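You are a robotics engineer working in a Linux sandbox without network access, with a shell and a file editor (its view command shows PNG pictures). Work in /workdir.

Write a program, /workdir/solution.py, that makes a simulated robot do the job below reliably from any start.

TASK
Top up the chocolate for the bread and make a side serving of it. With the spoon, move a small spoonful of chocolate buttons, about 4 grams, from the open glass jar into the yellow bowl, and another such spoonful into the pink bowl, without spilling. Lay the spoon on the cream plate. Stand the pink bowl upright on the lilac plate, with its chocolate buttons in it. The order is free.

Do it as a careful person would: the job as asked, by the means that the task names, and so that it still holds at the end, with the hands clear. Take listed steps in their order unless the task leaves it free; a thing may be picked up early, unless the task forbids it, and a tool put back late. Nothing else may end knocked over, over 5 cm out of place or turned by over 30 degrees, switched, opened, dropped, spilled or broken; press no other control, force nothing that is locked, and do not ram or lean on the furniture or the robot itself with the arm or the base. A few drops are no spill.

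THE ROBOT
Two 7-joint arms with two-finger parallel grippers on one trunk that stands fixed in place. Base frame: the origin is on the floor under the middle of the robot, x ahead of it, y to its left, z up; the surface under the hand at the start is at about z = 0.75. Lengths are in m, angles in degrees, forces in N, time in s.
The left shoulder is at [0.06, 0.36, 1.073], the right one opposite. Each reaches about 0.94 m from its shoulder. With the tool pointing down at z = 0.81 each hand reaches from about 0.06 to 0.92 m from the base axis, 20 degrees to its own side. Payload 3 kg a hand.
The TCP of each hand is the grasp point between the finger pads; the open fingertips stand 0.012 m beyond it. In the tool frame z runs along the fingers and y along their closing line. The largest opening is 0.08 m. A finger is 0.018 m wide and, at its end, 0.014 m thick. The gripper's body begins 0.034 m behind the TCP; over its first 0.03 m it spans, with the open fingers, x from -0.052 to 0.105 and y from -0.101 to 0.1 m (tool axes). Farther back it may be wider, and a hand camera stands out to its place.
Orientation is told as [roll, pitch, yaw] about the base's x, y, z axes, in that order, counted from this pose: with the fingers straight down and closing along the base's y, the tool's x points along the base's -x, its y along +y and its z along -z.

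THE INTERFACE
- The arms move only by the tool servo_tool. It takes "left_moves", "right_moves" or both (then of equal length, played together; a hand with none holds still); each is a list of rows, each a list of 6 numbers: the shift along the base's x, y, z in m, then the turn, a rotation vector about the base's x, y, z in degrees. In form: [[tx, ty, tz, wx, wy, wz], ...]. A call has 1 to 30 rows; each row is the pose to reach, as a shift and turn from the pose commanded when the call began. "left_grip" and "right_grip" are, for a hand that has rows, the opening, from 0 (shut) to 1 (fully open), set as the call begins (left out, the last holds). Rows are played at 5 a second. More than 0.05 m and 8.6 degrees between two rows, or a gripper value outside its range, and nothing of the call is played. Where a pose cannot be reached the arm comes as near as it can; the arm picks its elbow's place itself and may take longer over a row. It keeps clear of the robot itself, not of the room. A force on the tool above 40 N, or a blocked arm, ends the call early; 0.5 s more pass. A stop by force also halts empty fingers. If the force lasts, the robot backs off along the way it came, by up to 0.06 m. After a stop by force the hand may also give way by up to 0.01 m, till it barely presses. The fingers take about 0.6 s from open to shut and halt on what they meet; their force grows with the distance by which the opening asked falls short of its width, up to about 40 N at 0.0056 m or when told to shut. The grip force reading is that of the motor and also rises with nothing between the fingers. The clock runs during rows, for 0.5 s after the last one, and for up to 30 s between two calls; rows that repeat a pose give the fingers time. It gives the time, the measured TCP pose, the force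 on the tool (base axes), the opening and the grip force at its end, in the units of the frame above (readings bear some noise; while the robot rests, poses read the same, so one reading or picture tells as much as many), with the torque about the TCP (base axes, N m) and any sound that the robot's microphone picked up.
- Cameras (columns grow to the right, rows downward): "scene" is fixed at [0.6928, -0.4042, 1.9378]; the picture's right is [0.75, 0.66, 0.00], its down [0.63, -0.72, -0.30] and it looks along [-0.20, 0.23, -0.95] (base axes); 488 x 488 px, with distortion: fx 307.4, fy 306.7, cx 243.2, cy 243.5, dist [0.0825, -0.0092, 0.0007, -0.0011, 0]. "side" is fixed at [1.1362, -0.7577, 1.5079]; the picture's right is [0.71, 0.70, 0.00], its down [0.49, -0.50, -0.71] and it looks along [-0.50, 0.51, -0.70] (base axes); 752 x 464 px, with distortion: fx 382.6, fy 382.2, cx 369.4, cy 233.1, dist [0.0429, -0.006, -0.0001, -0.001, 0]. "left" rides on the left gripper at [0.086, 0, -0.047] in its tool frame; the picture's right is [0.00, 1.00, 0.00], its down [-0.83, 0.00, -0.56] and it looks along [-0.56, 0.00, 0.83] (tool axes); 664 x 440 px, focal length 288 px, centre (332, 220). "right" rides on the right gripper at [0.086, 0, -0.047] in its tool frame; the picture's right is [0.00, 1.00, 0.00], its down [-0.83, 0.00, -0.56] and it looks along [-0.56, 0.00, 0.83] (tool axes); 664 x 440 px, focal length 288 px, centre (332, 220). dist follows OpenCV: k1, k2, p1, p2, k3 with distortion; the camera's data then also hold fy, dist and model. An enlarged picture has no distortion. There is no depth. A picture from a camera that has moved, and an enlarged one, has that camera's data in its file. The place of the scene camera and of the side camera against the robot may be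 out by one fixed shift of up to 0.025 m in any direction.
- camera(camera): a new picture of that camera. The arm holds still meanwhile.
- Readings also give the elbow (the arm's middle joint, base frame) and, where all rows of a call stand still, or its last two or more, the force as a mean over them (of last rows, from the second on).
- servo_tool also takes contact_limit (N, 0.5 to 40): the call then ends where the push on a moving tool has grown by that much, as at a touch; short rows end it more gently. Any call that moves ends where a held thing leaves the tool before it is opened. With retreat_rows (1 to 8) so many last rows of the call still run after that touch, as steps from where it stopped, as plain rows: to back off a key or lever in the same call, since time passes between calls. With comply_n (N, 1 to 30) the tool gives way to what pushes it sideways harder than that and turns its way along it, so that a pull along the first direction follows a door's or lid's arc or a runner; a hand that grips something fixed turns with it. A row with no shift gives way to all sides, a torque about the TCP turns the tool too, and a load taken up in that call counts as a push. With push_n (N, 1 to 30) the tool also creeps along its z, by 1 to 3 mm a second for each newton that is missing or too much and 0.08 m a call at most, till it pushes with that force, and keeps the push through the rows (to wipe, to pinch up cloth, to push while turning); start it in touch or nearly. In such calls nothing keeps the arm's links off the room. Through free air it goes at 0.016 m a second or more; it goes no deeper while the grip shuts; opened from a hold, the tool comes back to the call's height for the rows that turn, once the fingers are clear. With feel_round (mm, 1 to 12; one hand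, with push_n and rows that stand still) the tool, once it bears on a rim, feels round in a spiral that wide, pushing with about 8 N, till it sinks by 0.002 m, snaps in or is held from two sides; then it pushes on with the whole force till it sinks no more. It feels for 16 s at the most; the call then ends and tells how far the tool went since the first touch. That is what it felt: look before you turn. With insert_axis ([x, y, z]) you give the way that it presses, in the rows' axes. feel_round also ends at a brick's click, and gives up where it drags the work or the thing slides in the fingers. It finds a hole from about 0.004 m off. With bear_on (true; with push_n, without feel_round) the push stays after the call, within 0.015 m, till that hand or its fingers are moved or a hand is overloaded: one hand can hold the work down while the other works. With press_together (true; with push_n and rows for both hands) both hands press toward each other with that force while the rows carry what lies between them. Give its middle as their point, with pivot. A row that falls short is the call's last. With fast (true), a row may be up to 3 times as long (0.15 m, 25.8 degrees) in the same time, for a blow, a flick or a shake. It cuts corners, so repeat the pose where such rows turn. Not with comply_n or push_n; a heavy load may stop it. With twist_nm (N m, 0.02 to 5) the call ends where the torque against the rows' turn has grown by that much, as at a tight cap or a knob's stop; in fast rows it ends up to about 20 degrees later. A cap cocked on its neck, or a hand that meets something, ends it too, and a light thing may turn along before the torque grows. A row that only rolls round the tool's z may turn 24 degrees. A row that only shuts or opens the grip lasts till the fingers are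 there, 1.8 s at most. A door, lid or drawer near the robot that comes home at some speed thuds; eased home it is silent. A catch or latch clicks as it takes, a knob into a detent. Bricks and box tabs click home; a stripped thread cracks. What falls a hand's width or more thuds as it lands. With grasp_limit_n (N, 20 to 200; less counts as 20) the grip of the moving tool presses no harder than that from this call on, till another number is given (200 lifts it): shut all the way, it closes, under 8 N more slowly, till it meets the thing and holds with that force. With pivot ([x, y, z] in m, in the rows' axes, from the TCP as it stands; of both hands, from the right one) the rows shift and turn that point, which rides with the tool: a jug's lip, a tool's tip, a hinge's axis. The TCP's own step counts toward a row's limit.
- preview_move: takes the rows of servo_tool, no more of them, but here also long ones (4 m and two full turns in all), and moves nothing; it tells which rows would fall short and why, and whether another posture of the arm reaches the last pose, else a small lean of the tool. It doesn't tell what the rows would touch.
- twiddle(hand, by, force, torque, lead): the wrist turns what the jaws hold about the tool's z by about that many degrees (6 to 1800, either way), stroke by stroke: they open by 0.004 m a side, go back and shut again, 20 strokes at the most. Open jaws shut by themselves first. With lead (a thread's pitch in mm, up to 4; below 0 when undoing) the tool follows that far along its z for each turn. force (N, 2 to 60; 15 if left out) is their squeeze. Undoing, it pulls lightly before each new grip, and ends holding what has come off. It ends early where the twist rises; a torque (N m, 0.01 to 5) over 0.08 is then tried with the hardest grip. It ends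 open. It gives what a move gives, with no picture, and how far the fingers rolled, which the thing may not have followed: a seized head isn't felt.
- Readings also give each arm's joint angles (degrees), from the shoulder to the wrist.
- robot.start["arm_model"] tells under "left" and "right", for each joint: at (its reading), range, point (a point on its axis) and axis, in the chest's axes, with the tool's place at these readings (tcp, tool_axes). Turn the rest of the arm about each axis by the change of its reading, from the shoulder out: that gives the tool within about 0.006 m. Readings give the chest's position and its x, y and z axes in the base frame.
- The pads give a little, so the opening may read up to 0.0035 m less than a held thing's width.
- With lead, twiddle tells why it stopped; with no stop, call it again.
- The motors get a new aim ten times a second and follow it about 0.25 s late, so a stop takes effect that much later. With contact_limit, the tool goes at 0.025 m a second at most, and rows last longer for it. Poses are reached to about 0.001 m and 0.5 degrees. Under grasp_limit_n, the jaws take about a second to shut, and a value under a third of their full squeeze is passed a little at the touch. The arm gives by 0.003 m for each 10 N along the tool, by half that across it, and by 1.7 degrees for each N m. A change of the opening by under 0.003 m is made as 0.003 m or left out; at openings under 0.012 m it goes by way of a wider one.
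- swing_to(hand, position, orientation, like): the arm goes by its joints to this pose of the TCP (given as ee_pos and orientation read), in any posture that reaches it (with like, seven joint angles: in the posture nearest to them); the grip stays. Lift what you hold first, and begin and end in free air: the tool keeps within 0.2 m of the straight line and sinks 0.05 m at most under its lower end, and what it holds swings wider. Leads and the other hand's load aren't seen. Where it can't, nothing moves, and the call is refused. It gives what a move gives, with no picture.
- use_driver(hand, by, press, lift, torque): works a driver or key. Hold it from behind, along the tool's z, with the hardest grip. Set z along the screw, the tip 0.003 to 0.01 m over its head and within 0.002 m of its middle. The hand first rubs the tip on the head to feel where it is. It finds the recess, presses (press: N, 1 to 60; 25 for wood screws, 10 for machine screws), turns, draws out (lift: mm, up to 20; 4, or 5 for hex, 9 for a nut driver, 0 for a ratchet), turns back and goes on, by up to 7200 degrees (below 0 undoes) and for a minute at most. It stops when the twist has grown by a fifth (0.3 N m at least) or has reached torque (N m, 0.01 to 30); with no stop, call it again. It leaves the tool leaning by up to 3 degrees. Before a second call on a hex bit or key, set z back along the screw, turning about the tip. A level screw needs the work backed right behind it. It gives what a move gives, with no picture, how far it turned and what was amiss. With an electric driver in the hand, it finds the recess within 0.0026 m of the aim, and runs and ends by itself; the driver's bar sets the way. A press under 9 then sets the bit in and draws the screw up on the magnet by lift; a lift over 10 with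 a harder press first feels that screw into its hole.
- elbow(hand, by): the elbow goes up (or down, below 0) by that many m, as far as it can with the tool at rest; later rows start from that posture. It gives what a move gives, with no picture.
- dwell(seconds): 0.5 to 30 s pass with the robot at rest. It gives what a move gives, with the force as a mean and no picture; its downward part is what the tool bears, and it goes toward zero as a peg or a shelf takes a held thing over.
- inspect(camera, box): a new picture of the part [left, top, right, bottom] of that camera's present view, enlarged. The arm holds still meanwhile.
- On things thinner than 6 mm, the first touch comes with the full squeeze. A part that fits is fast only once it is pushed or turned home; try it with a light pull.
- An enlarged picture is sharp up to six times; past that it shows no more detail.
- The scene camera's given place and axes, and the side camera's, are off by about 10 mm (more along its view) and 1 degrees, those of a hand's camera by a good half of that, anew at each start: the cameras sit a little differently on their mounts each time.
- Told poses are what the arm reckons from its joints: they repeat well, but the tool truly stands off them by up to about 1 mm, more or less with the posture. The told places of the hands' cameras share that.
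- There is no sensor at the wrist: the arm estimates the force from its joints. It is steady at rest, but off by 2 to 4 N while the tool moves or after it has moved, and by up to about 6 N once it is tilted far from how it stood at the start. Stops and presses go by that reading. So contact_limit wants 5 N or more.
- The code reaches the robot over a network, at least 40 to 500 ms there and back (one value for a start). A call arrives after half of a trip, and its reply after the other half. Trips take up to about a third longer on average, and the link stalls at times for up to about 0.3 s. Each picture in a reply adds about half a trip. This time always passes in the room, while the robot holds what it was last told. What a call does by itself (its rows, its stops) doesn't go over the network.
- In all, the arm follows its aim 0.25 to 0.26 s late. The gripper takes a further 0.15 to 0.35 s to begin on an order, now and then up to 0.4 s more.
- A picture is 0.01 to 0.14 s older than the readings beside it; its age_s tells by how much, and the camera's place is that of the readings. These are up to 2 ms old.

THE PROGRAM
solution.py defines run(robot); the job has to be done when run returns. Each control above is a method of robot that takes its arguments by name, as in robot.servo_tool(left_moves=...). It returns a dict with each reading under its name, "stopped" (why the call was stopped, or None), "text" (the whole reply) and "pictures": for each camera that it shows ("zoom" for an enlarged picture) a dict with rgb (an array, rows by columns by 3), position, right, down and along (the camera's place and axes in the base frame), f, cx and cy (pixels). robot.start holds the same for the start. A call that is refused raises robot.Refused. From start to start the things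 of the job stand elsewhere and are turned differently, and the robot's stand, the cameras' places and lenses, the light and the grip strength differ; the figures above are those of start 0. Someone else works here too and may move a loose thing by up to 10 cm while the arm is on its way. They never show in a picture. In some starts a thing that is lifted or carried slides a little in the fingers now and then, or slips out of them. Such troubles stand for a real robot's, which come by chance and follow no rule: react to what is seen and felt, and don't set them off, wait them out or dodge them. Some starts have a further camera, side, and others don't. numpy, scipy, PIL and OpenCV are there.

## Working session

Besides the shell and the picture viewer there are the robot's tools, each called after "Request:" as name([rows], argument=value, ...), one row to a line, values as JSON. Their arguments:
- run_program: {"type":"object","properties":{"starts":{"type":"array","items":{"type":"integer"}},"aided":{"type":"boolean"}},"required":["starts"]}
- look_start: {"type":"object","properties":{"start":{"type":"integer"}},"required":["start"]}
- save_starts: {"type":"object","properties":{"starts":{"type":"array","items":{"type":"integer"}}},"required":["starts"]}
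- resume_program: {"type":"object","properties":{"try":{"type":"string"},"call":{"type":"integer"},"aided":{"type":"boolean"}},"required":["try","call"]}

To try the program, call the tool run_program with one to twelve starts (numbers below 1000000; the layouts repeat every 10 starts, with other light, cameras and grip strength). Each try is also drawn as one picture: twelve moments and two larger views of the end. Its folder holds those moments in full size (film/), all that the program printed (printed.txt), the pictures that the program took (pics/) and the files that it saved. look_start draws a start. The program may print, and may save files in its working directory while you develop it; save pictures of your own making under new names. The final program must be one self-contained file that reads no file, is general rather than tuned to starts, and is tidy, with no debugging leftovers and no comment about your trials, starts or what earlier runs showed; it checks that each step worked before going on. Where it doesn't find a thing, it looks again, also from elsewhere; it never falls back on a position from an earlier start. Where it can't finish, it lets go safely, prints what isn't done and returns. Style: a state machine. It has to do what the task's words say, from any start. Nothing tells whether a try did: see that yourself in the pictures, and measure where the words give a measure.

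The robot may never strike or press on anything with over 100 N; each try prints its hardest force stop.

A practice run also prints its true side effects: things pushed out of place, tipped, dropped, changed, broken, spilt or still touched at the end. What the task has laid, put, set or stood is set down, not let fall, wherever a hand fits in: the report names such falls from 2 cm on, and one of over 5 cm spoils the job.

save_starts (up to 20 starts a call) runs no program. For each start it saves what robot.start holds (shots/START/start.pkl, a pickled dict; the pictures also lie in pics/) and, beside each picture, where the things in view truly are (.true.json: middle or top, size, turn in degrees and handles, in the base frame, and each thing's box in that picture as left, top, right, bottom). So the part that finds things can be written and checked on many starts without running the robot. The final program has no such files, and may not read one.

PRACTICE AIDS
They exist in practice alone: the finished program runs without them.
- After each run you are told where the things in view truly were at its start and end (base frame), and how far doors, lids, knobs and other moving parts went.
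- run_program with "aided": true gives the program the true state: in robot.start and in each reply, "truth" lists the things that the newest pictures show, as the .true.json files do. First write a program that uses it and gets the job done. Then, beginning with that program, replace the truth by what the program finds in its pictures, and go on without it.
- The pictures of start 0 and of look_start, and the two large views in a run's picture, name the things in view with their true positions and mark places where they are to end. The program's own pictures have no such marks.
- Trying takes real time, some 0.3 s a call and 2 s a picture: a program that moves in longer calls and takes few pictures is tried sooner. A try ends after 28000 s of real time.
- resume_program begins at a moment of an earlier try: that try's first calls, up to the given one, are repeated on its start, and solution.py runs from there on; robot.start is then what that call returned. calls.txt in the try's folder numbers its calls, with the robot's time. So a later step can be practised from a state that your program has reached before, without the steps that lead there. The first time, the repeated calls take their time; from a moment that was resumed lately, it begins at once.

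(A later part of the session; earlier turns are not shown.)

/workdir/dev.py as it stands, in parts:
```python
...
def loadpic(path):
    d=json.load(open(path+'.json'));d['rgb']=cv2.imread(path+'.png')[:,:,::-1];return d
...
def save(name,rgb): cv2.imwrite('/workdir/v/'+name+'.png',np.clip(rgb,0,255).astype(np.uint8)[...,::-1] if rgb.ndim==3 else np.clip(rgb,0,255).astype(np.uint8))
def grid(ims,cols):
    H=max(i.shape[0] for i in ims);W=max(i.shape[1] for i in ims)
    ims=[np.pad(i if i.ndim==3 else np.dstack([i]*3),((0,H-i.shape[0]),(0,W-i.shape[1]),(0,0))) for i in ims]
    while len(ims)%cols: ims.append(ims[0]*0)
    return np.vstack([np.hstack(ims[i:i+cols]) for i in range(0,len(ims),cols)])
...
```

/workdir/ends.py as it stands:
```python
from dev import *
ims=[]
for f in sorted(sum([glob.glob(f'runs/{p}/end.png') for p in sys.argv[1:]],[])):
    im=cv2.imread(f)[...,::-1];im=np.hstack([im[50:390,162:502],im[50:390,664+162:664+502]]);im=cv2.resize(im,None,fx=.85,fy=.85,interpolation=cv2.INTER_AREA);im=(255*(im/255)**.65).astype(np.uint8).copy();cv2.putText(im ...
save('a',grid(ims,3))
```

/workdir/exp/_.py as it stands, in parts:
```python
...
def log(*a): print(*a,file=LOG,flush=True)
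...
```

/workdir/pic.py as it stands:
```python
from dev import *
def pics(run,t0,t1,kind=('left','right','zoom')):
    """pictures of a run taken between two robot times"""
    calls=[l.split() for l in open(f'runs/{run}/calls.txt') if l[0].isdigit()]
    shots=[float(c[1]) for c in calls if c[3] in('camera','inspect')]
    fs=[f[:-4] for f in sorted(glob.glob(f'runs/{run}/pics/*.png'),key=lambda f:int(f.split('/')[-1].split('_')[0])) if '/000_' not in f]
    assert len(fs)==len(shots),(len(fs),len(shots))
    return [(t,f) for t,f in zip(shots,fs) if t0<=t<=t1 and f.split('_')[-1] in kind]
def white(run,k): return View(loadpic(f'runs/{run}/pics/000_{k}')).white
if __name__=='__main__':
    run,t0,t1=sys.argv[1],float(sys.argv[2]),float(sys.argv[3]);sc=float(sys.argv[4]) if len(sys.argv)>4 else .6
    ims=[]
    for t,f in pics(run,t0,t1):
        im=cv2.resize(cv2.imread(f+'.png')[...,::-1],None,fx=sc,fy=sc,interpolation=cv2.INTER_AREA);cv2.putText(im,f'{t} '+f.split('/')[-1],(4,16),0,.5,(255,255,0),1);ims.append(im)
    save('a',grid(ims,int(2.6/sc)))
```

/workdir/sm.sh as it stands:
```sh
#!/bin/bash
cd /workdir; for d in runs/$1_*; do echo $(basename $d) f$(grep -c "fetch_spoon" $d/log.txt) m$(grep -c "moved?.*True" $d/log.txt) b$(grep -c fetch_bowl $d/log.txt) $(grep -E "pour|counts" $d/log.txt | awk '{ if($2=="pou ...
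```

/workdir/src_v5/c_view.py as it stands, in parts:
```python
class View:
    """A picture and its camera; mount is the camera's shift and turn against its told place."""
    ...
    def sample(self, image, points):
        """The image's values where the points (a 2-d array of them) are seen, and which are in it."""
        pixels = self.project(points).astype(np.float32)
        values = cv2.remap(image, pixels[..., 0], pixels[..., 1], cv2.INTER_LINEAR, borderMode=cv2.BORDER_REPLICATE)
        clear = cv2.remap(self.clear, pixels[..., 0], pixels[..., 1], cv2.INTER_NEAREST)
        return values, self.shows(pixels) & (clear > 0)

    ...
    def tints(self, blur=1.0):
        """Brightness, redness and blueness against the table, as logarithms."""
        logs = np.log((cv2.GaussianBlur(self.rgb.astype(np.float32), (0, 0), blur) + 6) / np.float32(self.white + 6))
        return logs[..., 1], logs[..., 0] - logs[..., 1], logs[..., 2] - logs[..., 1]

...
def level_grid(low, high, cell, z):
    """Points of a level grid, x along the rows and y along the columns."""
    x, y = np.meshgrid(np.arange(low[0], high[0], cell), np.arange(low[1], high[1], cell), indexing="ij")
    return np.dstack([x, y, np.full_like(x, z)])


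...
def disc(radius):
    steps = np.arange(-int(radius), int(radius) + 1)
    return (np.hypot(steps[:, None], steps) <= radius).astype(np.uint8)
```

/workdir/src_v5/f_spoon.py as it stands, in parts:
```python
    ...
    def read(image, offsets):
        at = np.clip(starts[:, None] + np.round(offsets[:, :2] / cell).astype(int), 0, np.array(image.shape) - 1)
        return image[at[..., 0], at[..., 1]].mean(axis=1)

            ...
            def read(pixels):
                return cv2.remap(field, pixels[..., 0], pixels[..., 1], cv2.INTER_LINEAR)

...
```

Request:
run_program(starts=[150,151,152,153,154,155,156,157,158,159,160,161], aided=true)

```text
start 150: the program ran to its end; ended at 660 s after 303 calls; force stops 0; side effects: none; picture: runs/030_start150/film.png
truly, at the start (base frame, m): spoon middle [0.529, 0.21, 0.759], turned 92.0 degrees; glass jar middle [0.648, 0.356, 0.804], turned 43.0 degrees; yellow bowl middle [0.664, -0.089, 0.775], turned 168.0 degrees; pink bowl middle [0.392, -0.055, 0.775], turned 51.0 degrees; plate middle [0.453, -0.373, 0.759], turned 118.0 degrees; plate middle [0.891, -0.424, 0.759], turned -126.0 degrees; chocolate chip middle [0.661, -0.107, 0.759], turned 109.0 degrees; chocolate chip middle [0.657, -0.094, 0.759], turned 165.0 degrees; chocolate chip middle [0.649, -0.058, 0.773], turned -127.0 degrees; chocolate chip middle [0.644, -0.075, 0.762], turned 54.0 degrees; chocolate chip middle [0.678, -0.101, 0.759], turned 168.0 degrees; chocolate chip middle [0.647, -0.057, 0.763], turned -11.0 degrees; chocolate chip middle [0.656, -0.077, 0.759], turned -134.0 degrees; chocolate chip middle [0.661, -0.05, 0.767], turned 132.0 degrees; chocolate chip middle [0.666, -0.085, 0.759],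 turned 80.0 degrees; chocolate chip middle [0.643, -0.064, 0.759], turned 89.0 degrees
truly, at the end (base frame, m): spoon middle [0.428, -0.366, 0.772], turned -15.0 degrees; glass jar middle [0.648, 0.352, 0.804], turned 42.0 degrees; yellow bowl middle [0.664, -0.089, 0.775], turned 168.0 degrees; pink bowl middle [0.893, -0.426, 0.785], turned 170.0 degrees; plate middle [0.453, -0.373, 0.759], turned 118.0 degrees; plate middle [0.891, -0.424, 0.759], turned -126.0 degrees
hand_over: the right arm was stopped: stopped (right hand): the held thing left the tool; the commanded pose is now the measured one
Done: the yellow bowl got about 4.2 g
Done: the pink bowl got about 4.2 g
Done: laying the spoon on the cream plate
Done: standing the pink bowl on the lilac plate

start 151: the program ran to its end; ended at 587 s after 293 calls; force stops 0; side effects: none; picture: runs/030_start151/film.png
truly, at the start (base frame, m): spoon middle [0.406, 0.185, 0.759], turned -21.0 degrees; glass jar middle [0.64, 0.45, 0.804], turned 99.0 degrees; yellow bowl middle [0.606, 0.036, 0.775], turned -90.0 degrees; pink bowl middle [0.353, 0.005, 0.775], turned 24.0 degrees; plate middle [0.435, -0.343, 0.759], turned -14.0 degrees; plate middle [0.851, -0.228, 0.759], turned 88.0 degrees; chocolate chip middle [0.74, 0.123, 0.777], turned -166.0 degrees; chocolate chip middle [0.751, 0.121, 0.779], turned -147.0 degrees; chocolate chip middle [0.756, 0.128, 0.777], turned 117.0 degrees; chocolate chip middle [0.602, 0.067, 0.76], turned -33.0 degrees; chocolate chip middle [0.725, 0.108, 0.766], turned 155.0 degrees; chocolate chip middle [0.772, 0.136, 0.777], turned 97.0 degrees; chocolate chip middle [0.742, 0.097, 0.777], turned 84.0 degrees; chocolate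 chip middle [0.763, 0.118, 0.777], turned 141.0 degrees; chocolate chip middle [0.753, 0.106, 0.777], turned 18.0 degrees; chocolate chip middle [0.725, 0.097, 0.766], turned -94.0 degrees
truly, at the end (base frame, m): spoon middle [0.408, -0.336, 0.772], turned -15.0 degrees; glass jar middle [0.64, 0.448, 0.804], turned 99.0 degrees; yellow bowl middle [0.606, 0.036, 0.775], turned -90.0 degrees; pink bowl middle [0.851, -0.229, 0.785], turned -72.0 degrees; plate middle [0.435, -0.343, 0.759], turned -14.0 degrees; plate middle [0.851, -0.228, 0.759], turned 88.0 degrees
fetch_spoon: the spoon is not in the fingers
Done: the yellow bowl got about 3.5 g
Done: the pink bowl got about 3.5 g
Done: laying the spoon on the cream plate
Done: standing the pink bowl on the lilac plate

start 152: the program ran to its end; ended at 470 s after 259 calls; force stops 0; side effects: none; picture: runs/030_start152/film.png
truly, at the start (base frame, m): spoon middle [0.381, 0.19, 0.759], turned -61.0 degrees; glass jar middle [0.535, 0.208, 0.804], turned 140.0 degrees; yellow bowl middle [0.556, -0.064, 0.775], turned -90.0 degrees; pink bowl middle [0.395, -0.054, 0.775], turned -11.0 degrees; plate middle [0.453, -0.443, 0.759], turned -93.0 degrees; plate middle [0.752, -0.362, 0.759], turned -119.0 degrees; chocolate chip middle [0.69, 0.023, 0.777], turned -166.0 degrees; chocolate chip middle [0.701, 0.021, 0.779], turned -147.0 degrees; chocolate chip middle [0.706, 0.028, 0.777], turned 117.0 degrees; chocolate chip middle [0.675, 0.008, 0.766], turned 155.0 degrees; chocolate chip middle [0.692, -0.003, 0.777], turned 84.0 degrees; chocolate chip middle [0.722, 0.036, 0.777], turned 97.0 degrees; chocolate chip middle [0.703, 0.006, 0.777], turned 18.0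 degrees; chocolate chip middle [0.713, 0.018, 0.777], turned 141.0 degrees; chocolate chip middle [0.675, -0.003, 0.766], turned -94.0 degrees; chocolate chip middle [0.723, 0.017, 0.779], turned 137.0 degrees
truly, at the end (base frame, m): spoon middle [0.426, -0.435, 0.772], turned -15.0 degrees; glass jar middle [0.535, 0.2, 0.804], turned 141.0 degrees; yellow bowl middle [0.556, -0.064, 0.775], turned -90.0 degrees; pink bowl middle [0.752, -0.364, 0.785], turned -10.0 degrees; plate middle [0.453, -0.443, 0.759], turned -93.0 degrees; plate middle [0.752, -0.362, 0.759], turned -119.0 degrees
Done: the yellow bowl got about 3.5 g
Done: the pink bowl got about 4.2 g
Done: laying the spoon on the cream plate
Done: standing the pink bowl on the lilac plate

start 153: the program ran to its end; ended at 797 s after 352 calls; force stops 0; side effects: none; picture: runs/030_start153/film.png
truly, at the start (base frame, m): spoon middle [0.465, 0.255, 0.759], turned -113.0 degrees; glass jar middle [0.59, 0.331, 0.804], turned 104.0 degrees; yellow bowl middle [0.467, 0.053, 0.775], turned -36.0 degrees; pink bowl middle [0.345, -0.225, 0.775], turned 123.0 degrees; plate middle [0.555, -0.167, 0.759], turned 16.0 degrees; plate middle [0.739, -0.453, 0.759], turned -98.0 degrees; chocolate chip middle [0.773, 0.061, 0.765], turned 127.0 degrees; chocolate chip middle [0.756, 0.028, 0.777], turned 117.0 degrees; chocolate chip middle [0.74, 0.023, 0.777], turned -166.0 degrees; chocolate chip middle [0.772, 0.036, 0.777], turned 97.0 degrees; chocolate chip middle [0.751, 0.021, 0.779], turned -147.0 degrees; chocolate chip middle [0.79, 0.061, 0.765], turned -63.0 degrees; chocolate chip middle [0.763, 0.018, 0.777], turned 141.0 degrees; chocolate chip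 middle [0.773, 0.017, 0.779], turned 137.0 degrees; chocolate chip middle [0.753, 0.006, 0.777], turned 18.0 degrees; chocolate chip middle [0.725, 0.008, 0.766], turned 155.0 degrees
truly, at the end (base frame, m): spoon middle [0.529, -0.16, 0.772], turned -15.0 degrees; glass jar middle [0.591, 0.326, 0.804], turned 105.0 degrees; yellow bowl middle [0.467, 0.053, 0.775], turned -36.0 degrees; pink bowl middle [0.739, -0.453, 0.785], turned 147.0 degrees; plate middle [0.555, -0.167, 0.759], turned 16.0 degrees; plate middle [0.739, -0.453, 0.759], turned -98.0 degrees
fetch_spoon: the right arm was stopped: stopped in row 6 (right hand): the held thing left the tool; the commanded pose is now the measured one
Done: the yellow bowl got about 3.5 g
Done: the pink bowl got about 4.2 g
Done: laying the spoon on the cream plate
Done: standing the pink bowl on the lilac plate

start 154: the program ran to its end; ended at 556 s after 277 calls; force stops 0; side effects: none; picture: runs/030_start154/film.png
truly, at the start (base frame, m): spoon middle [0.422, 0.238, 0.759], turned 89.0 degrees; glass jar middle [0.667, 0.27, 0.804], turned 103.0 degrees; yellow bowl middle [0.636, -0.08, 0.775], turned -84.0 degrees; pink bowl middle [0.38, -0.028, 0.775], turned 36.0 degrees; plate middle [0.504, -0.297, 0.759], turned -120.0 degrees; plate middle [0.783, -0.358, 0.759], turned 128.0 degrees; chocolate chip middle [0.611, -0.104, 0.773], turned -19.0 degrees; chocolate chip middle [0.79, 0.073, 0.777], turned -166.0 degrees; chocolate chip middle [0.806, 0.078, 0.777], turned 117.0 degrees; chocolate chip middle [0.616, -0.095, 0.769], turned 72.0 degrees; chocolate chip middle [0.61, -0.106, 0.763], turned 97.0 degrees; chocolate chip middle [0.801, 0.071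, 0.779], turned -147.0 degrees; chocolate chip middle [0.631, -0.113, 0.76], turned -15.0 degrees; chocolate chip middle [0.6, -0.094, 0.767], turned -121.0 degrees; chocolate chip middle [0.619, -0.107, 0.759], turned -163.0 degrees; chocolate chip middle [0.628, -0.104, 0.762], turned 162.0 degrees
truly, at the end (base frame, m): spoon middle [0.481, -0.29, 0.772], turned -15.0 degrees; glass jar middle [0.667, 0.268, 0.804], turned 104.0 degrees; yellow bowl middle [0.636, -0.08, 0.775], turned -84.0 degrees; pink bowl middle [0.783, -0.358, 0.785], turned -45.0 degrees; plate middle [0.504, -0.297, 0.759], turned -120.0 degrees; plate middle [0.783, -0.358, 0.759], turned 128.0 degrees
Done: the yellow bowl got about 3.5 g
Done: the pink bowl got about 3.5 g
Done: laying the spoon on the cream plate
Done: standing the pink bowl on the lilac plate

start 155: the program ran to its end; ended at 621 s after 291 calls; force stops 0; side effects: none; picture: runs/030_start155/film.png
truly, at the start (base frame, m): spoon middle [0.342, 0.181, 0.759], turned -79.0 degrees; glass jar middle [0.703, 0.314, 0.804], turned 52.0 degrees; yellow bowl middle [0.61, 0.012, 0.775], turned 59.0 degrees; pink bowl middle [0.388, -0.092, 0.775], turned -95.0 degrees; plate middle [0.458, -0.313, 0.759], turned 154.0 degrees; plate middle [0.767, -0.453, 0.759], turned 3.0 degrees; chocolate chip middle [0.74, 0.073, 0.777], turned -166.0 degrees; chocolate chip middle [0.756, 0.078, 0.777], turned 117.0 degrees; chocolate chip middle [0.751, 0.071, 0.779], turned -147.0 degrees; chocolate chip middle [0.772, 0.086, 0.777], turned 97.0 degrees; chocolate chip middle [0.773, 0.111, 0.765], turned 127.0 degrees; chocolate chip middle [0.763, 0.068, 0.777], turned 141.0 degrees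; chocolate chip middle [0.753, 0.056, 0.777], turned 18.0 degrees; chocolate chip middle [0.725, 0.058, 0.766], turned 155.0 degrees; chocolate chip middle [0.773, 0.067, 0.779], turned 137.0 degrees; chocolate chip middle [0.742, 0.047, 0.777], turned 84.0 degrees
truly, at the end (base frame, m): spoon middle [0.43, -0.306, 0.772], turned -15.0 degrees; glass jar middle [0.703, 0.314, 0.804], turned 52.0 degrees; yellow bowl middle [0.61, 0.012, 0.775], turned 59.0 degrees; pink bowl middle [0.768, -0.453, 0.785], turned -55.0 degrees; plate middle [0.458, -0.313, 0.759], turned 154.0 degrees; plate middle [0.767, -0.453, 0.759], turned 3.0 degrees
fetch_spoon: the spoon is not in the fingers
Done: the yellow bowl got about 4.2 g
Done: the pink bowl got about 3.5 g
Done: laying the spoon on the cream plate
Done: standing the pink bowl on the lilac plate

start 156: the program ran to its end; ended at 543 s after 260 calls; force stops 0; side effects: none; picture: runs/030_start156/film.png
truly, at the start (base frame, m): spoon middle [0.433, 0.225, 0.759], turned -28.0 degrees; glass jar middle [0.557, 0.454, 0.804], turned 107.0 degrees; yellow bowl middle [0.617, 0.018, 0.775], turned 88.0 degrees; pink bowl middle [0.442, 0.033, 0.775], turned 55.0 degrees; plate middle [0.471, -0.264, 0.759], turned 39.0 degrees; plate middle [0.75, -0.299, 0.759], turned 18.0 degrees; chocolate chip middle [0.726, -0.053, 0.765], turned -29.0 degrees; chocolate chip middle [0.755, -0.055, 0.777], turned 10.0 degrees; chocolate chip middle [0.774, -0.061, 0.779], turned -80.0 degrees; chocolate chip middle [0.785, -0.072, 0.777], turned -63.0 degrees; chocolate chip middle [0.766, -0.054, 0.777], turned 96.0 degrees; chocolate chip middle [0.781, -0.058, 0.777], turned 180.0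 degrees; chocolate chip middle [0.763, -0.04, 0.777], turned 98.0 degrees; chocolate chip middle [0.777, -0.047, 0.777], turned 113.0 degrees; chocolate chip middle [0.62, -0.013, 0.76], turned 145.0 degrees; chocolate chip middle [0.796, -0.053, 0.779], turned -17.0 degrees
truly, at the end (base frame, m): spoon middle [0.446, -0.257, 0.772], turned -15.0 degrees; glass jar middle [0.557, 0.453, 0.804], turned 107.0 degrees; yellow bowl middle [0.617, 0.018, 0.775], turned 88.0 degrees; pink bowl middle [0.75, -0.299, 0.785], turned 54.0 degrees; plate middle [0.471, -0.264, 0.759], turned 39.0 degrees; plate middle [0.75, -0.299, 0.759], turned 18.0 degrees
Done: the yellow bowl got about 3.5 g
Done: the pink bowl got about 3.5 g
Done: laying the spoon on the cream plate
Done: standing the pink bowl on the lilac plate

start 157: the program ran to its end; ended at 656 s after 300 calls; force stops 0; side effects: none; picture: runs/030_start157/film.png
truly, at the start (base frame, m): spoon middle [0.416, 0.23, 0.759], turned 18.0 degrees; glass jar middle [0.678, 0.238, 0.804], turned 34.0 degrees; yellow bowl middle [0.632, -0.018, 0.775], turned -44.0 degrees; pink bowl middle [0.388, -0.086, 0.775], turned 39.0 degrees; plate middle [0.452, -0.317, 0.759], turned 123.0 degrees; plate middle [0.935, -0.288, 0.759], turned -3.0 degrees; chocolate chip middle [0.79, 0.073, 0.777], turned -166.0 degrees; chocolate chip middle [0.801, 0.071, 0.779], turned -147.0 degrees; chocolate chip middle [0.806, 0.078, 0.777], turned 117.0 degrees; chocolate chip middle [0.775, 0.058, 0.766], turned 155.0 degrees; chocolate chip middle [0.607, 0.001, 0.76], turned 13.0 degrees; chocolate chip middle [0.792, 0.047, 0.777], turned 84.0 degrees; chocolate chip middle [0.627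, 0.0, 0.759], turned -44.0 degrees; chocolate chip middle [0.775, 0.047, 0.766], turned -94.0 degrees; chocolate chip middle [0.803, 0.056, 0.777], turned 18.0 degrees; chocolate chip middle [0.822, 0.086, 0.777], turned 97.0 degrees
truly, at the end (base frame, m): spoon middle [0.429, -0.311, 0.772], turned -15.0 degrees; glass jar middle [0.678, 0.228, 0.804], turned 34.0 degrees; yellow bowl middle [0.632, -0.018, 0.775], turned -44.0 degrees; pink bowl middle [0.937, -0.287, 0.785], turned 159.0 degrees; plate middle [0.452, -0.317, 0.759], turned 123.0 degrees; plate middle [0.935, -0.288, 0.759], turned -3.0 degrees
Done: the yellow bowl got about 3.5 g
Done: the pink bowl got about 3.5 g
Done: laying the spoon on the cream plate
Done: standing the pink bowl on the lilac plate

start 158: the program ran to its end; ended at 526 s after 279 calls; force stops 0; side effects: none; picture: runs/030_start158/film.png
truly, at the start (base frame, m): spoon middle [0.373, 0.258, 0.759], turned 49.0 degrees; glass jar middle [0.582, 0.299, 0.804], turned -87.0 degrees; yellow bowl middle [0.556, -0.014, 0.775], turned -90.0 degrees; pink bowl middle [0.293, -0.049, 0.775], turned -49.0 degrees; plate middle [0.4, -0.367, 0.759], turned 43.0 degrees; plate middle [0.81, -0.365, 0.759], turned -64.0 degrees; chocolate chip middle [0.69, 0.073, 0.777], turned -166.0 degrees; chocolate chip middle [0.706, 0.078, 0.777], turned 117.0 degrees; chocolate chip middle [0.701, 0.071, 0.779], turned -147.0 degrees; chocolate chip middle [0.722, 0.086, 0.777], turned 97.0 degrees; chocolate chip middle [0.713, 0.068, 0.777], turned 141.0 degrees; chocolate chip middle [0.703, 0.056, 0.777], turned 18.0 degrees; chocolate chip middle [0.692, 0.047, 0.777], turned 84.0 degrees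; chocolate chip middle [0.723, 0.067, 0.779], turned 137.0 degrees; chocolate chip middle [0.675, 0.058, 0.766], turned 155.0 degrees; chocolate chip middle [0.719, 0.059, 0.777], turned -77.0 degrees
truly, at the end (base frame, m): spoon middle [0.419, -0.355, 0.772], turned -150.0 degrees; glass jar middle [0.582, 0.293, 0.804], turned -88.0 degrees; yellow bowl middle [0.556, -0.014, 0.775], turned -90.0 degrees; pink bowl middle [0.811, -0.365, 0.785], turned -129.0 degrees; plate middle [0.4, -0.367, 0.759], turned 43.0 degrees; plate middle [0.81, -0.365, 0.759], turned -64.0 degrees
Done: the yellow bowl got about 3.5 g
Done: the pink bowl got about 3.5 g
Done: laying the spoon on the cream plate
Done: standing the pink bowl on the lilac plate

start 159: the program ran to its end; ended at 675 s after 315 calls; force stops 0; side effects: none; picture: runs/030_start159/film.png
truly, at the start (base frame, m): spoon middle [0.317, 0.321, 0.759], turned 104.0 degrees; glass jar middle [0.592, 0.412, 0.804], turned 34.0 degrees; yellow bowl middle [0.454, -0.023, 0.775], turned 88.0 degrees; pink bowl middle [0.409, 0.129, 0.775], turned 179.0 degrees; plate middle [0.34, -0.28, 0.759], turned 37.0 degrees; plate middle [0.634, -0.408, 0.759], turned -52.0 degrees; chocolate chip middle [0.676, -0.103, 0.765], turned -29.0 degrees; chocolate chip middle [0.705, -0.105, 0.777], turned 10.0 degrees; chocolate chip middle [0.697, -0.07, 0.777], turned 155.0 degrees; chocolate chip middle [0.716, -0.104, 0.777], turned 96.0 degrees; chocolate chip middle [0.724, -0.111, 0.779], turned -80.0 degrees; chocolate chip middle [0.713, -0.09, 0.777], turned 98.0 degrees; chocolate chip middle [0.708, -0.079, 0.777], turned -22.0 degrees; chocolate chip middle [0.457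, -0.054, 0.76], turned 145.0 degrees; chocolate chip middle [0.492, -0.014, 0.767], turned 51.0 degrees; chocolate chip middle [0.481, -0.035, 0.76], turned 128.0 degrees
truly, at the end (base frame, m): spoon middle [0.312, -0.274, 0.772], turned -15.0 degrees; glass jar middle [0.593, 0.406, 0.804], turned 35.0 degrees; yellow bowl middle [0.454, -0.023, 0.775], turned 88.0 degrees; pink bowl middle [0.637, -0.41, 0.785], turned 177.0 degrees; plate middle [0.34, -0.28, 0.759], turned 36.0 degrees; plate middle [0.634, -0.408, 0.759], turned -52.0 degrees
Done: the yellow bowl got about 3.5 g
Done: the pink bowl got about 4.2 g
Done: laying the spoon on the cream plate
Done: standing the pink bowl on the lilac plate

start 160: the program ran to its end; ended at 699 s after 305 calls; force stops 0; side effects: none; picture: runs/030_start160/film.png
truly, at the start (base frame, m): spoon middle [0.529, 0.21, 0.759], turned 92.0 degrees; glass jar middle [0.648, 0.356, 0.804], turned 43.0 degrees; yellow bowl middle [0.664, -0.089, 0.775], turned 168.0 degrees; pink bowl middle [0.392, -0.055, 0.775], turned 50.0 degrees; plate middle [0.453, -0.373, 0.759], turned 118.0 degrees; plate middle [0.891, -0.424, 0.759], turned -126.0 degrees; chocolate chip middle [0.79, 0.073, 0.777], turned -166.0 degrees; chocolate chip middle [0.801, 0.071, 0.779], turned -147.0 degrees; chocolate chip middle [0.806, 0.078, 0.777], turned 117.0 degrees; chocolate chip middle [0.792, 0.047, 0.777], turned 84.0 degrees; chocolate chip middle [0.775, 0.058, 0.766], turned 155.0 degrees; chocolate chip middle [0.803, 0.056, 0.777], turned 18.0 degrees; chocolate chip middle [0.813, 0.068, 0.777], turned 141.0 degrees; chocolate chip middle [0.775, 0.047, 0.766], turned -94.0 degrees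; chocolate chip middle [0.822, 0.086, 0.777], turned 97.0 degrees; chocolate chip middle [0.797, 0.034, 0.777], turned -153.0 degrees
truly, at the end (base frame, m): spoon middle [0.431, -0.366, 0.772], turned -15.0 degrees; glass jar middle [0.648, 0.354, 0.804], turned 42.0 degrees; yellow bowl middle [0.664, -0.089, 0.775], turned 168.0 degrees; pink bowl middle [0.891, -0.424, 0.785], turned 170.0 degrees; plate middle [0.453, -0.373, 0.759], turned 118.0 degrees; plate middle [0.891, -0.424, 0.759], turned -126.0 degrees
Done: the yellow bowl got about 3.5 g
Done: the pink bowl got about 4.2 g
Done: laying the spoon on the cream plate
Done: standing the pink bowl on the lilac plate

start 161: the program ran to its end; ended at 687 s after 281 calls; force stops 0; side effects: none; picture: runs/030_start161/film.png
truly, at the start (base frame, m): spoon middle [0.406, 0.185, 0.759], turned -21.0 degrees; glass jar middle [0.64, 0.45, 0.804], turned 99.0 degrees; yellow bowl middle [0.606, 0.036, 0.775], turned -90.0 degrees; pink bowl middle [0.353, 0.005, 0.775], turned 24.0 degrees; plate middle [0.435, -0.343, 0.759], turned -14.0 degrees; plate middle [0.851, -0.228, 0.759], turned 88.0 degrees; chocolate chip middle [0.74, 0.123, 0.777], turned -166.0 degrees; chocolate chip middle [0.756, 0.128, 0.777], turned 117.0 degrees; chocolate chip middle [0.751, 0.121, 0.779], turned -147.0 degrees; chocolate chip middle [0.772, 0.136, 0.777], turned 97.0 degrees; chocolate chip middle [0.763, 0.118, 0.777], turned 141.0 degrees; chocolate chip middle [0.753, 0.106, 0.777], turned 18.0 degrees; chocolate chip middle [0.773, 0.117, 0.779], turned 137.0 degrees; chocolate chip middle [0.742, 0.097, 0.777], turned 84.0 degrees; chocolate chip middle [0.773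, 0.161, 0.765], turned 127.0 degrees; chocolate chip middle [0.725, 0.108, 0.766], turned 155.0 degrees
truly, at the end (base frame, m): spoon middle [0.407, -0.335, 0.772], turned -15.0 degrees; glass jar middle [0.641, 0.446, 0.804], turned 100.0 degrees; yellow bowl middle [0.606, 0.036, 0.775], turned -90.0 degrees; pink bowl middle [0.85, -0.226, 0.785], turned -72.0 degrees; plate middle [0.435, -0.343, 0.759], turned -14.0 degrees; plate middle [0.851, -0.228, 0.759], turned 88.0 degrees
Done: the yellow bowl got about 4.2 g
Done: the pink bowl got about 3.5 g
Done: laying the spoon on the cream plate
Done: standing the pink bowl on the lilac plate
```

```bash
cd /workdir && ./sm.sh 030; python ends.py '030*'; grep -c . runs/030_*/printed.txt | tr '\n' ' '; grep -h -i warn runs/030_*/printed.txt
```

```text
030_start150 f3 m0 b1 [8,9] [4] [6] inspect->pour POUR [4,5] [6] inspect->pour POUR 127 hand_over !! Trouble('the right arm was stopped: stopped (right hand): the held thing left the tool; the commanded pose is now the measured one')
030_start151 f2 m0 b1 [8] [5] inspect->pour POUR [1] [4] [5] inspect->pour POUR 90 fetch_spoon !! Trouble('the spoon is not in the fingers') 0.08 0.0
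030_start152 f3 m0 b1 [5] inspect->pour POUR [4] [6] inspect->pour POUR
030_start153 f3 m0 b1 [9,10] [4] [5] inspect->pour POUR [3] [3] [10] [6] inspect->pour POUR 103 fetch_spoon !! Trouble('the right arm was stopped: stopped in row 6 (right hand): the held thing left the tool; the commanded pose is now the meas
030_start154 f1 m0 b1 [8] [9] [5] inspect->pour POUR [3] [3] [5] inspect->pour POUR
030_start155 f2 m0 b1 [10] [6] inspect->pour POUR [2] [5] inspect->pour POUR 108 fetch_spoon !! Trouble('the spoon is not in the fingers') 0.0801 0.0
030_start156 f1 m0 b1 [9] [7] [3] [5] inspect->pour POUR [5] inspect->pour POUR
030_start157 f1 m0 b1 [8] [8] [2] [3] [4] [5] inspect->pour POUR [5] inspect->pour POUR
030_start158 f1 m0 b1 [2] [3] [3] [3] [5] inspect->pour POUR [5] inspect->pour POUR
030_start159 f2 m0 b1 [9] [5] inspect->pour POUR [3] [3] [9] [6] inspect->pour POUR
030_start160 f2 m0 b1 [11] [4] [4] [5] inspect->pour POUR [3] [7] [6] inspect->pour POUR
030_start161 f1 m0 b1 [10] [6] inspect->pour POUR [7] [7,6] [3] [5] inspect->pour POUR
runs/030_start150/printed.txt:5 runs/030_start151/printed.txt:5 runs/030_start152/printed.txt:4 runs/030_start153/printed.txt:5 runs/030_start154/printed.txt:4 runs/030_start155/printed.txt:5 runs/030_start156/printed.txt:4 runs/030_start157/printed.txt:4 runs/030_start158/printed.txt:4 runs/030_start159/printed.txt:4 runs/030_start160/printed.txt:4 runs/030_start161/printed.txt:4 
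```

View /workdir/v/a.png

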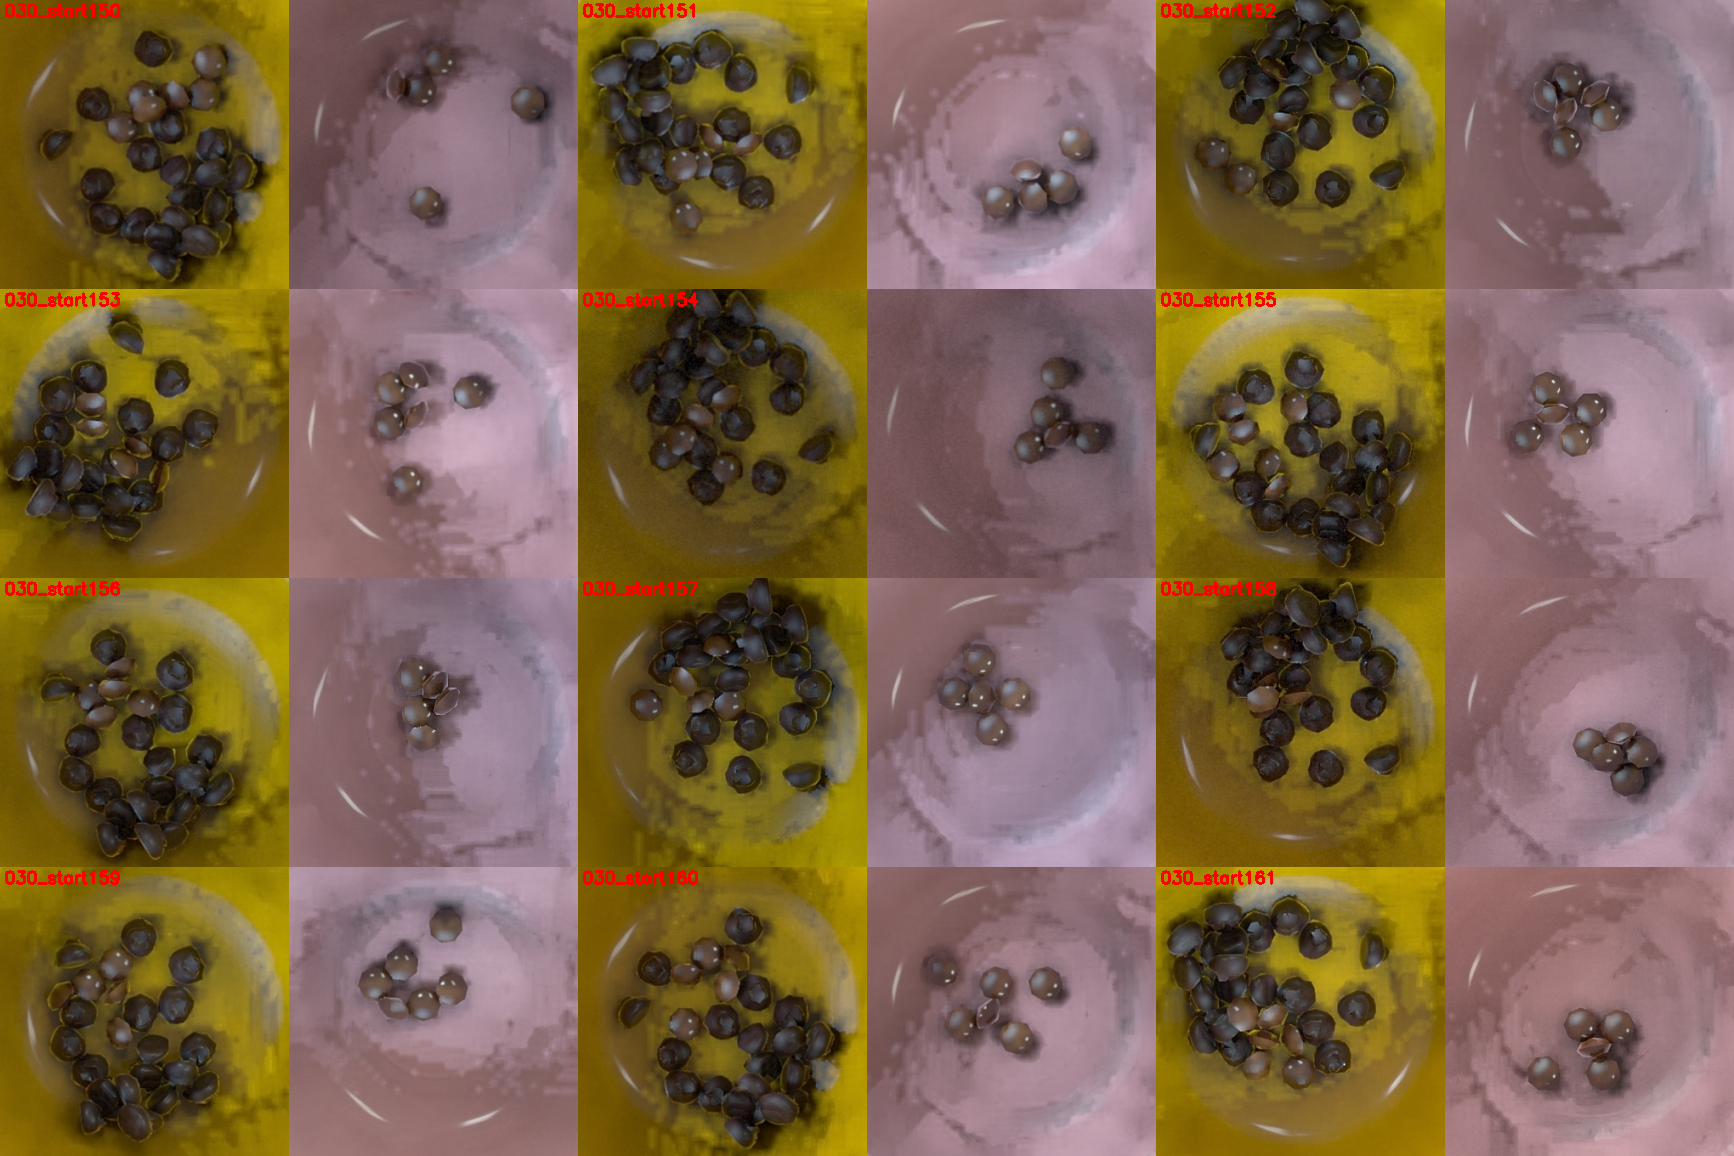

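```bash
cd /workdir && for s in 151 155; do grep -vE "moved\?|counts" runs/030_start$s/log.txt | sed -n '1,/hand_over/p' | cut -c1-90 | tr '\n' '|'; echo; awk '$2>60 && $2<112' runs/030_start$s/calls.txt | cut -c1-40 | tr '\n' ';'; echo; done; python - <<'E'
from pic import *
ims=[]
for run,t0,t1 in(('030_start151',70,112),('030_start155',88,128)):
    P=pics(run,t0,t1,('left','right'))[:4]
    for t,f in P+[P[-1]]*(4-len(P)):
        im=cv2.resize(cv2.imread(f+'.png')[...,::-1],None,fx=.65,fy=.65,interpolation=cv2.INTER_AREA);cv2.putText(im,f'{run} {t} '+f.split('/')[-1],(4,16),0,.5,(255,255,0),1);ims.append(im)
save('a',grid(ims,4))
E
```

```text
   fit 1 0.18|   fit 1 0.11|71 survey -> choose cpu 8.0|   fit 1 0.17|   fit 1 0.2|   fit 1 0.2|   fit 1 0.16|   fit 1 0.18|   fit 1 0.18|90 fetch_spoon !! Trouble('the spoon is not in the fingers') 0.08 0.0|103 recover -> choose cpu 0.0|   fit 1 0.28|   fit 1 -0.0|   fit 1 -0.0|   fit 1 0.25|   fit 1 0.14|   fit 3 0.15|   fit 3 0.01|   fit 1 0.21|   fit 1 0.22|   fit 1 0.22|143 fetch_spoon -> choose cpu 3.8 right (0.014, 180, False) 0.0053|165 hand_over -> choose cpu 0.2 left (-0.077, None, False) 0.0028|
38 62.8 s swing_to;39 66.0 s swing_to;40 66.9 s servo_tool;41 67.0 s camera;42 68.1 s servo_tool;43 70.8 s swing_to;44 70.9 s camera;45 73.5 s swing_to;46 73.6 s camera;47 74.4 s inspect;48 77.2 s swing_to;49 80.2 s swing_to;50 81.4 s servo_tool;51 81.7 s camera;52 82.3 s inspect;53 84.3 s servo_tool;54 86.2 s servo_tool;55 88.2 s servo_tool;56 89.9 s servo_tool;57 91.5 s servo_tool;58 93.5 s servo_tool;59 95.4 s servo_tool;60 97.8 s servo_tool;61 98.7 s servo_tool;62 100.4 s servo_tool;63 101.6 s servo_tool;64 103.3 s servo_tool;65 104.2 s servo_tool;66 106.9 s swing_to;67 109.0 s swing_to;68 109.2 s camera;69 110.0 s inspect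;
   fit 1 0.15|   fit 1 0.17|86 survey -> choose cpu 9.6|   fit 1 0.27|   fit 1 0.28|   fit 1 0.28|   fit 1 0.25|   fit 1 0.24|   fit 1 0.24|108 fetch_spoon !! Trouble('the spoon is not in the fingers') 0.0801 0.0|123 recover -> choose cpu 0.0|   fit 1 0.29|   fit 1 -0.0|   fit 1 -0.0|   fit 1 0.21|   fit 1 0.11|   fit 3 0.13|   fit 3 0.04|   fit 1 0.25|   fit 1 0.24|   fit 1 0.24|169 fetch_spoon -> choose cpu 4.0 right (0.014, 180, False) 0.0054|191 hand_over -> choose cpu 0.2 left (-0.077, None, False) 0.0027|
31 60.8 s swing_to;32 62.0 s servo_tool;33 62.3 s camera;34 64.0 s servo_tool;35 66.7 s swing_to;36 67.7 s servo_tool;37 68.0 s camera;38 71.8 s swing_to;39 72.1 s camera;40 75.6 s swing_to;41 76.8 s servo_tool;42 80.7 s swing_to;43 81.7 s servo_tool;44 82.0 s camera;45 83.2 s servo_tool;46 86.3 s swing_to;47 86.5 s camera;48 89.3 s swing_to;49 89.6 s camera;50 90.5 s inspect;51 93.8 s swing_to;52 96.7 s swing_to;53 98.9 s servo_tool;54 99.2 s camera;55 100.1 s inspect;56 102.4 s servo_tool;57 104.5 s servo_tool;58 106.7 s servo_tool;59 108.5 s servo_tool;60 110.2 s servo_tool;
```

View /workdir/v/a.png

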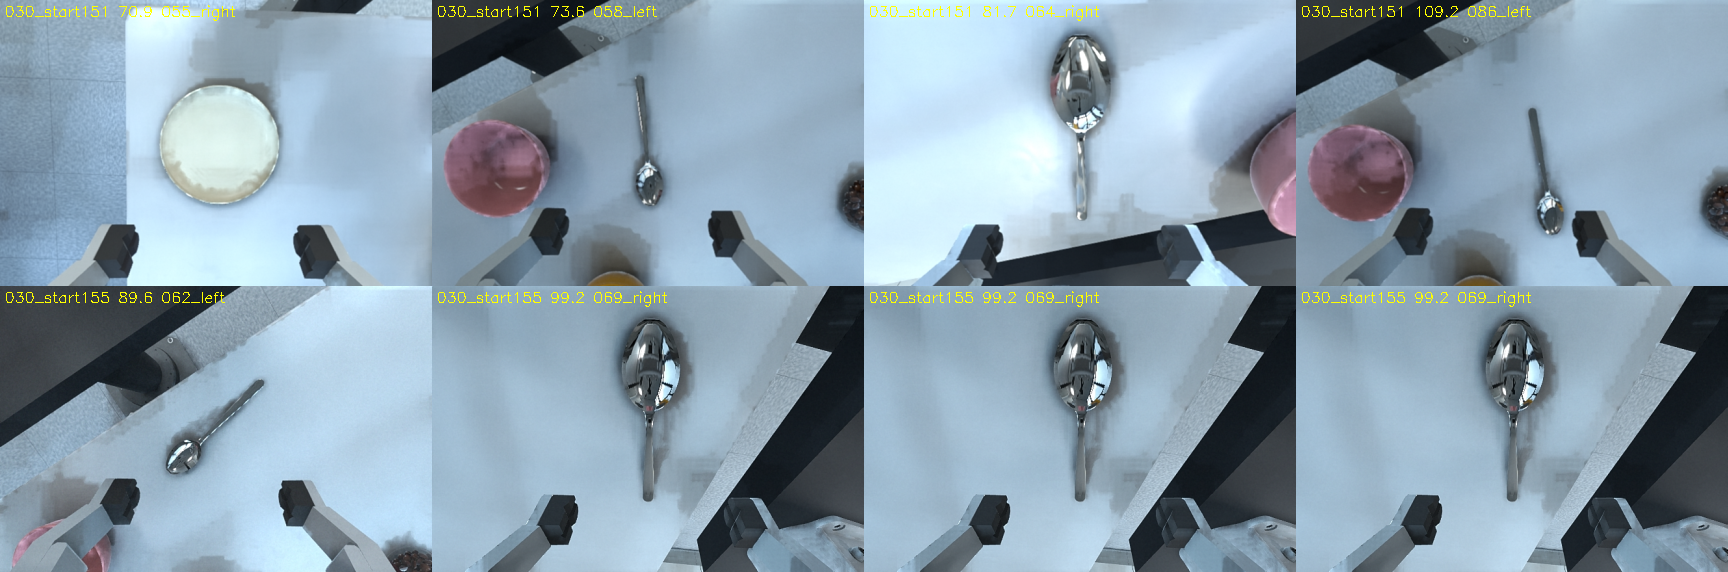

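```bash
cd /workdir && cat > t22.py <<'E'
from pic import *
res=[];ims=[]
for d in sorted(glob.glob('runs/030_*')+glob.glob('runs/026_*')):
    run=d[5:]
    try: P=pics(run,0,1e9,('zoom',))
    except Exception as e: continue
    if len(P)<3: continue
    f=P[-2][1];p=loadpic(f)
    L=open(d+'/log.txt').read().strip().split('\n')[-1];T=eval(L[:L.index('}')+1]);c=np.array(T['pink bowl'])
    v=View(p,None,white(run,'right'))
    b,r,bl=v.tints()
    pts=level_grid(c[:2]-.04,c[:2]+.04,.0005,c[2]+.01)
    inside=np.linalg.norm(pts[...,:2]-c[:2],axis=2)<.04
    t,seen=v.sample(np.dstack([b,r,bl]),pts)
    med=np.median(t[inside],axis=0)
    m=(t[...,2]<med[2]-.10)&(t[...,0]<med[0]-.1)&inside
    m2=cv2.morphologyEx(m.astype(np.uint8),cv2.MORPH_OPEN,disc(3))
    res.append((run[-3:],round(m.sum()*.25/82,1),round(m2.sum()*.25/82,1)))
    ims.append(np.hstack([v.sample(v.rgb,pts)[0],np.dstack([m2*255]*3)]))
print(res);save('a',grid(ims,5))
E
python t22.py
```

```text
[('130', np.float64(4.7), np.float64(3.6)), ('131', np.float64(3.1), np.float64(2.2)), ('132', np.float64(2.9), np.float64(1.9)), ('133', np.float64(3.5), np.float64(2.6)), ('134', np.float64(4.4), np.float64(1.9)), ('136', np.float64(3.3), np.float64(2.3)), ('137', np.float64(10.0), np.float64(7.7)), ('138', np.float64(12.9), np.float64(10.8)), ('139', np.float64(3.2), np.float64(2.7)), ('141', np.float64(12.4), np.float64(10.0)), ('145', np.float64(13.3), np.float64(12.2)), ('149', np.float64(3.5), np.float64(2.9)), ('150', np.float64(13.2), np.float64(10.7)), ('151', np.float64(10.9), np.float64(8.7)), ('152', np.float64(2.9), np.float64(1.9)), ('153', np.float64(13.7), np.float64(12.1)), ('154', np.float64(3.4), np.float64(2.2)), ('155', np.float64(4.3), np.float64(3.1)), ('156', np.float64(16.5), np.float64(15.0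)), ('157', np.float64(18.5), np.float64(16.2)), ('158', np.float64(2.7), np.float64(1.8)), ('159', np.float64(10.6), np.float64(7.6)), ('160', np.float64(11.5), np.float64(9.2)), ('161', np.float64(3.6), np.float64(2.8))]
```

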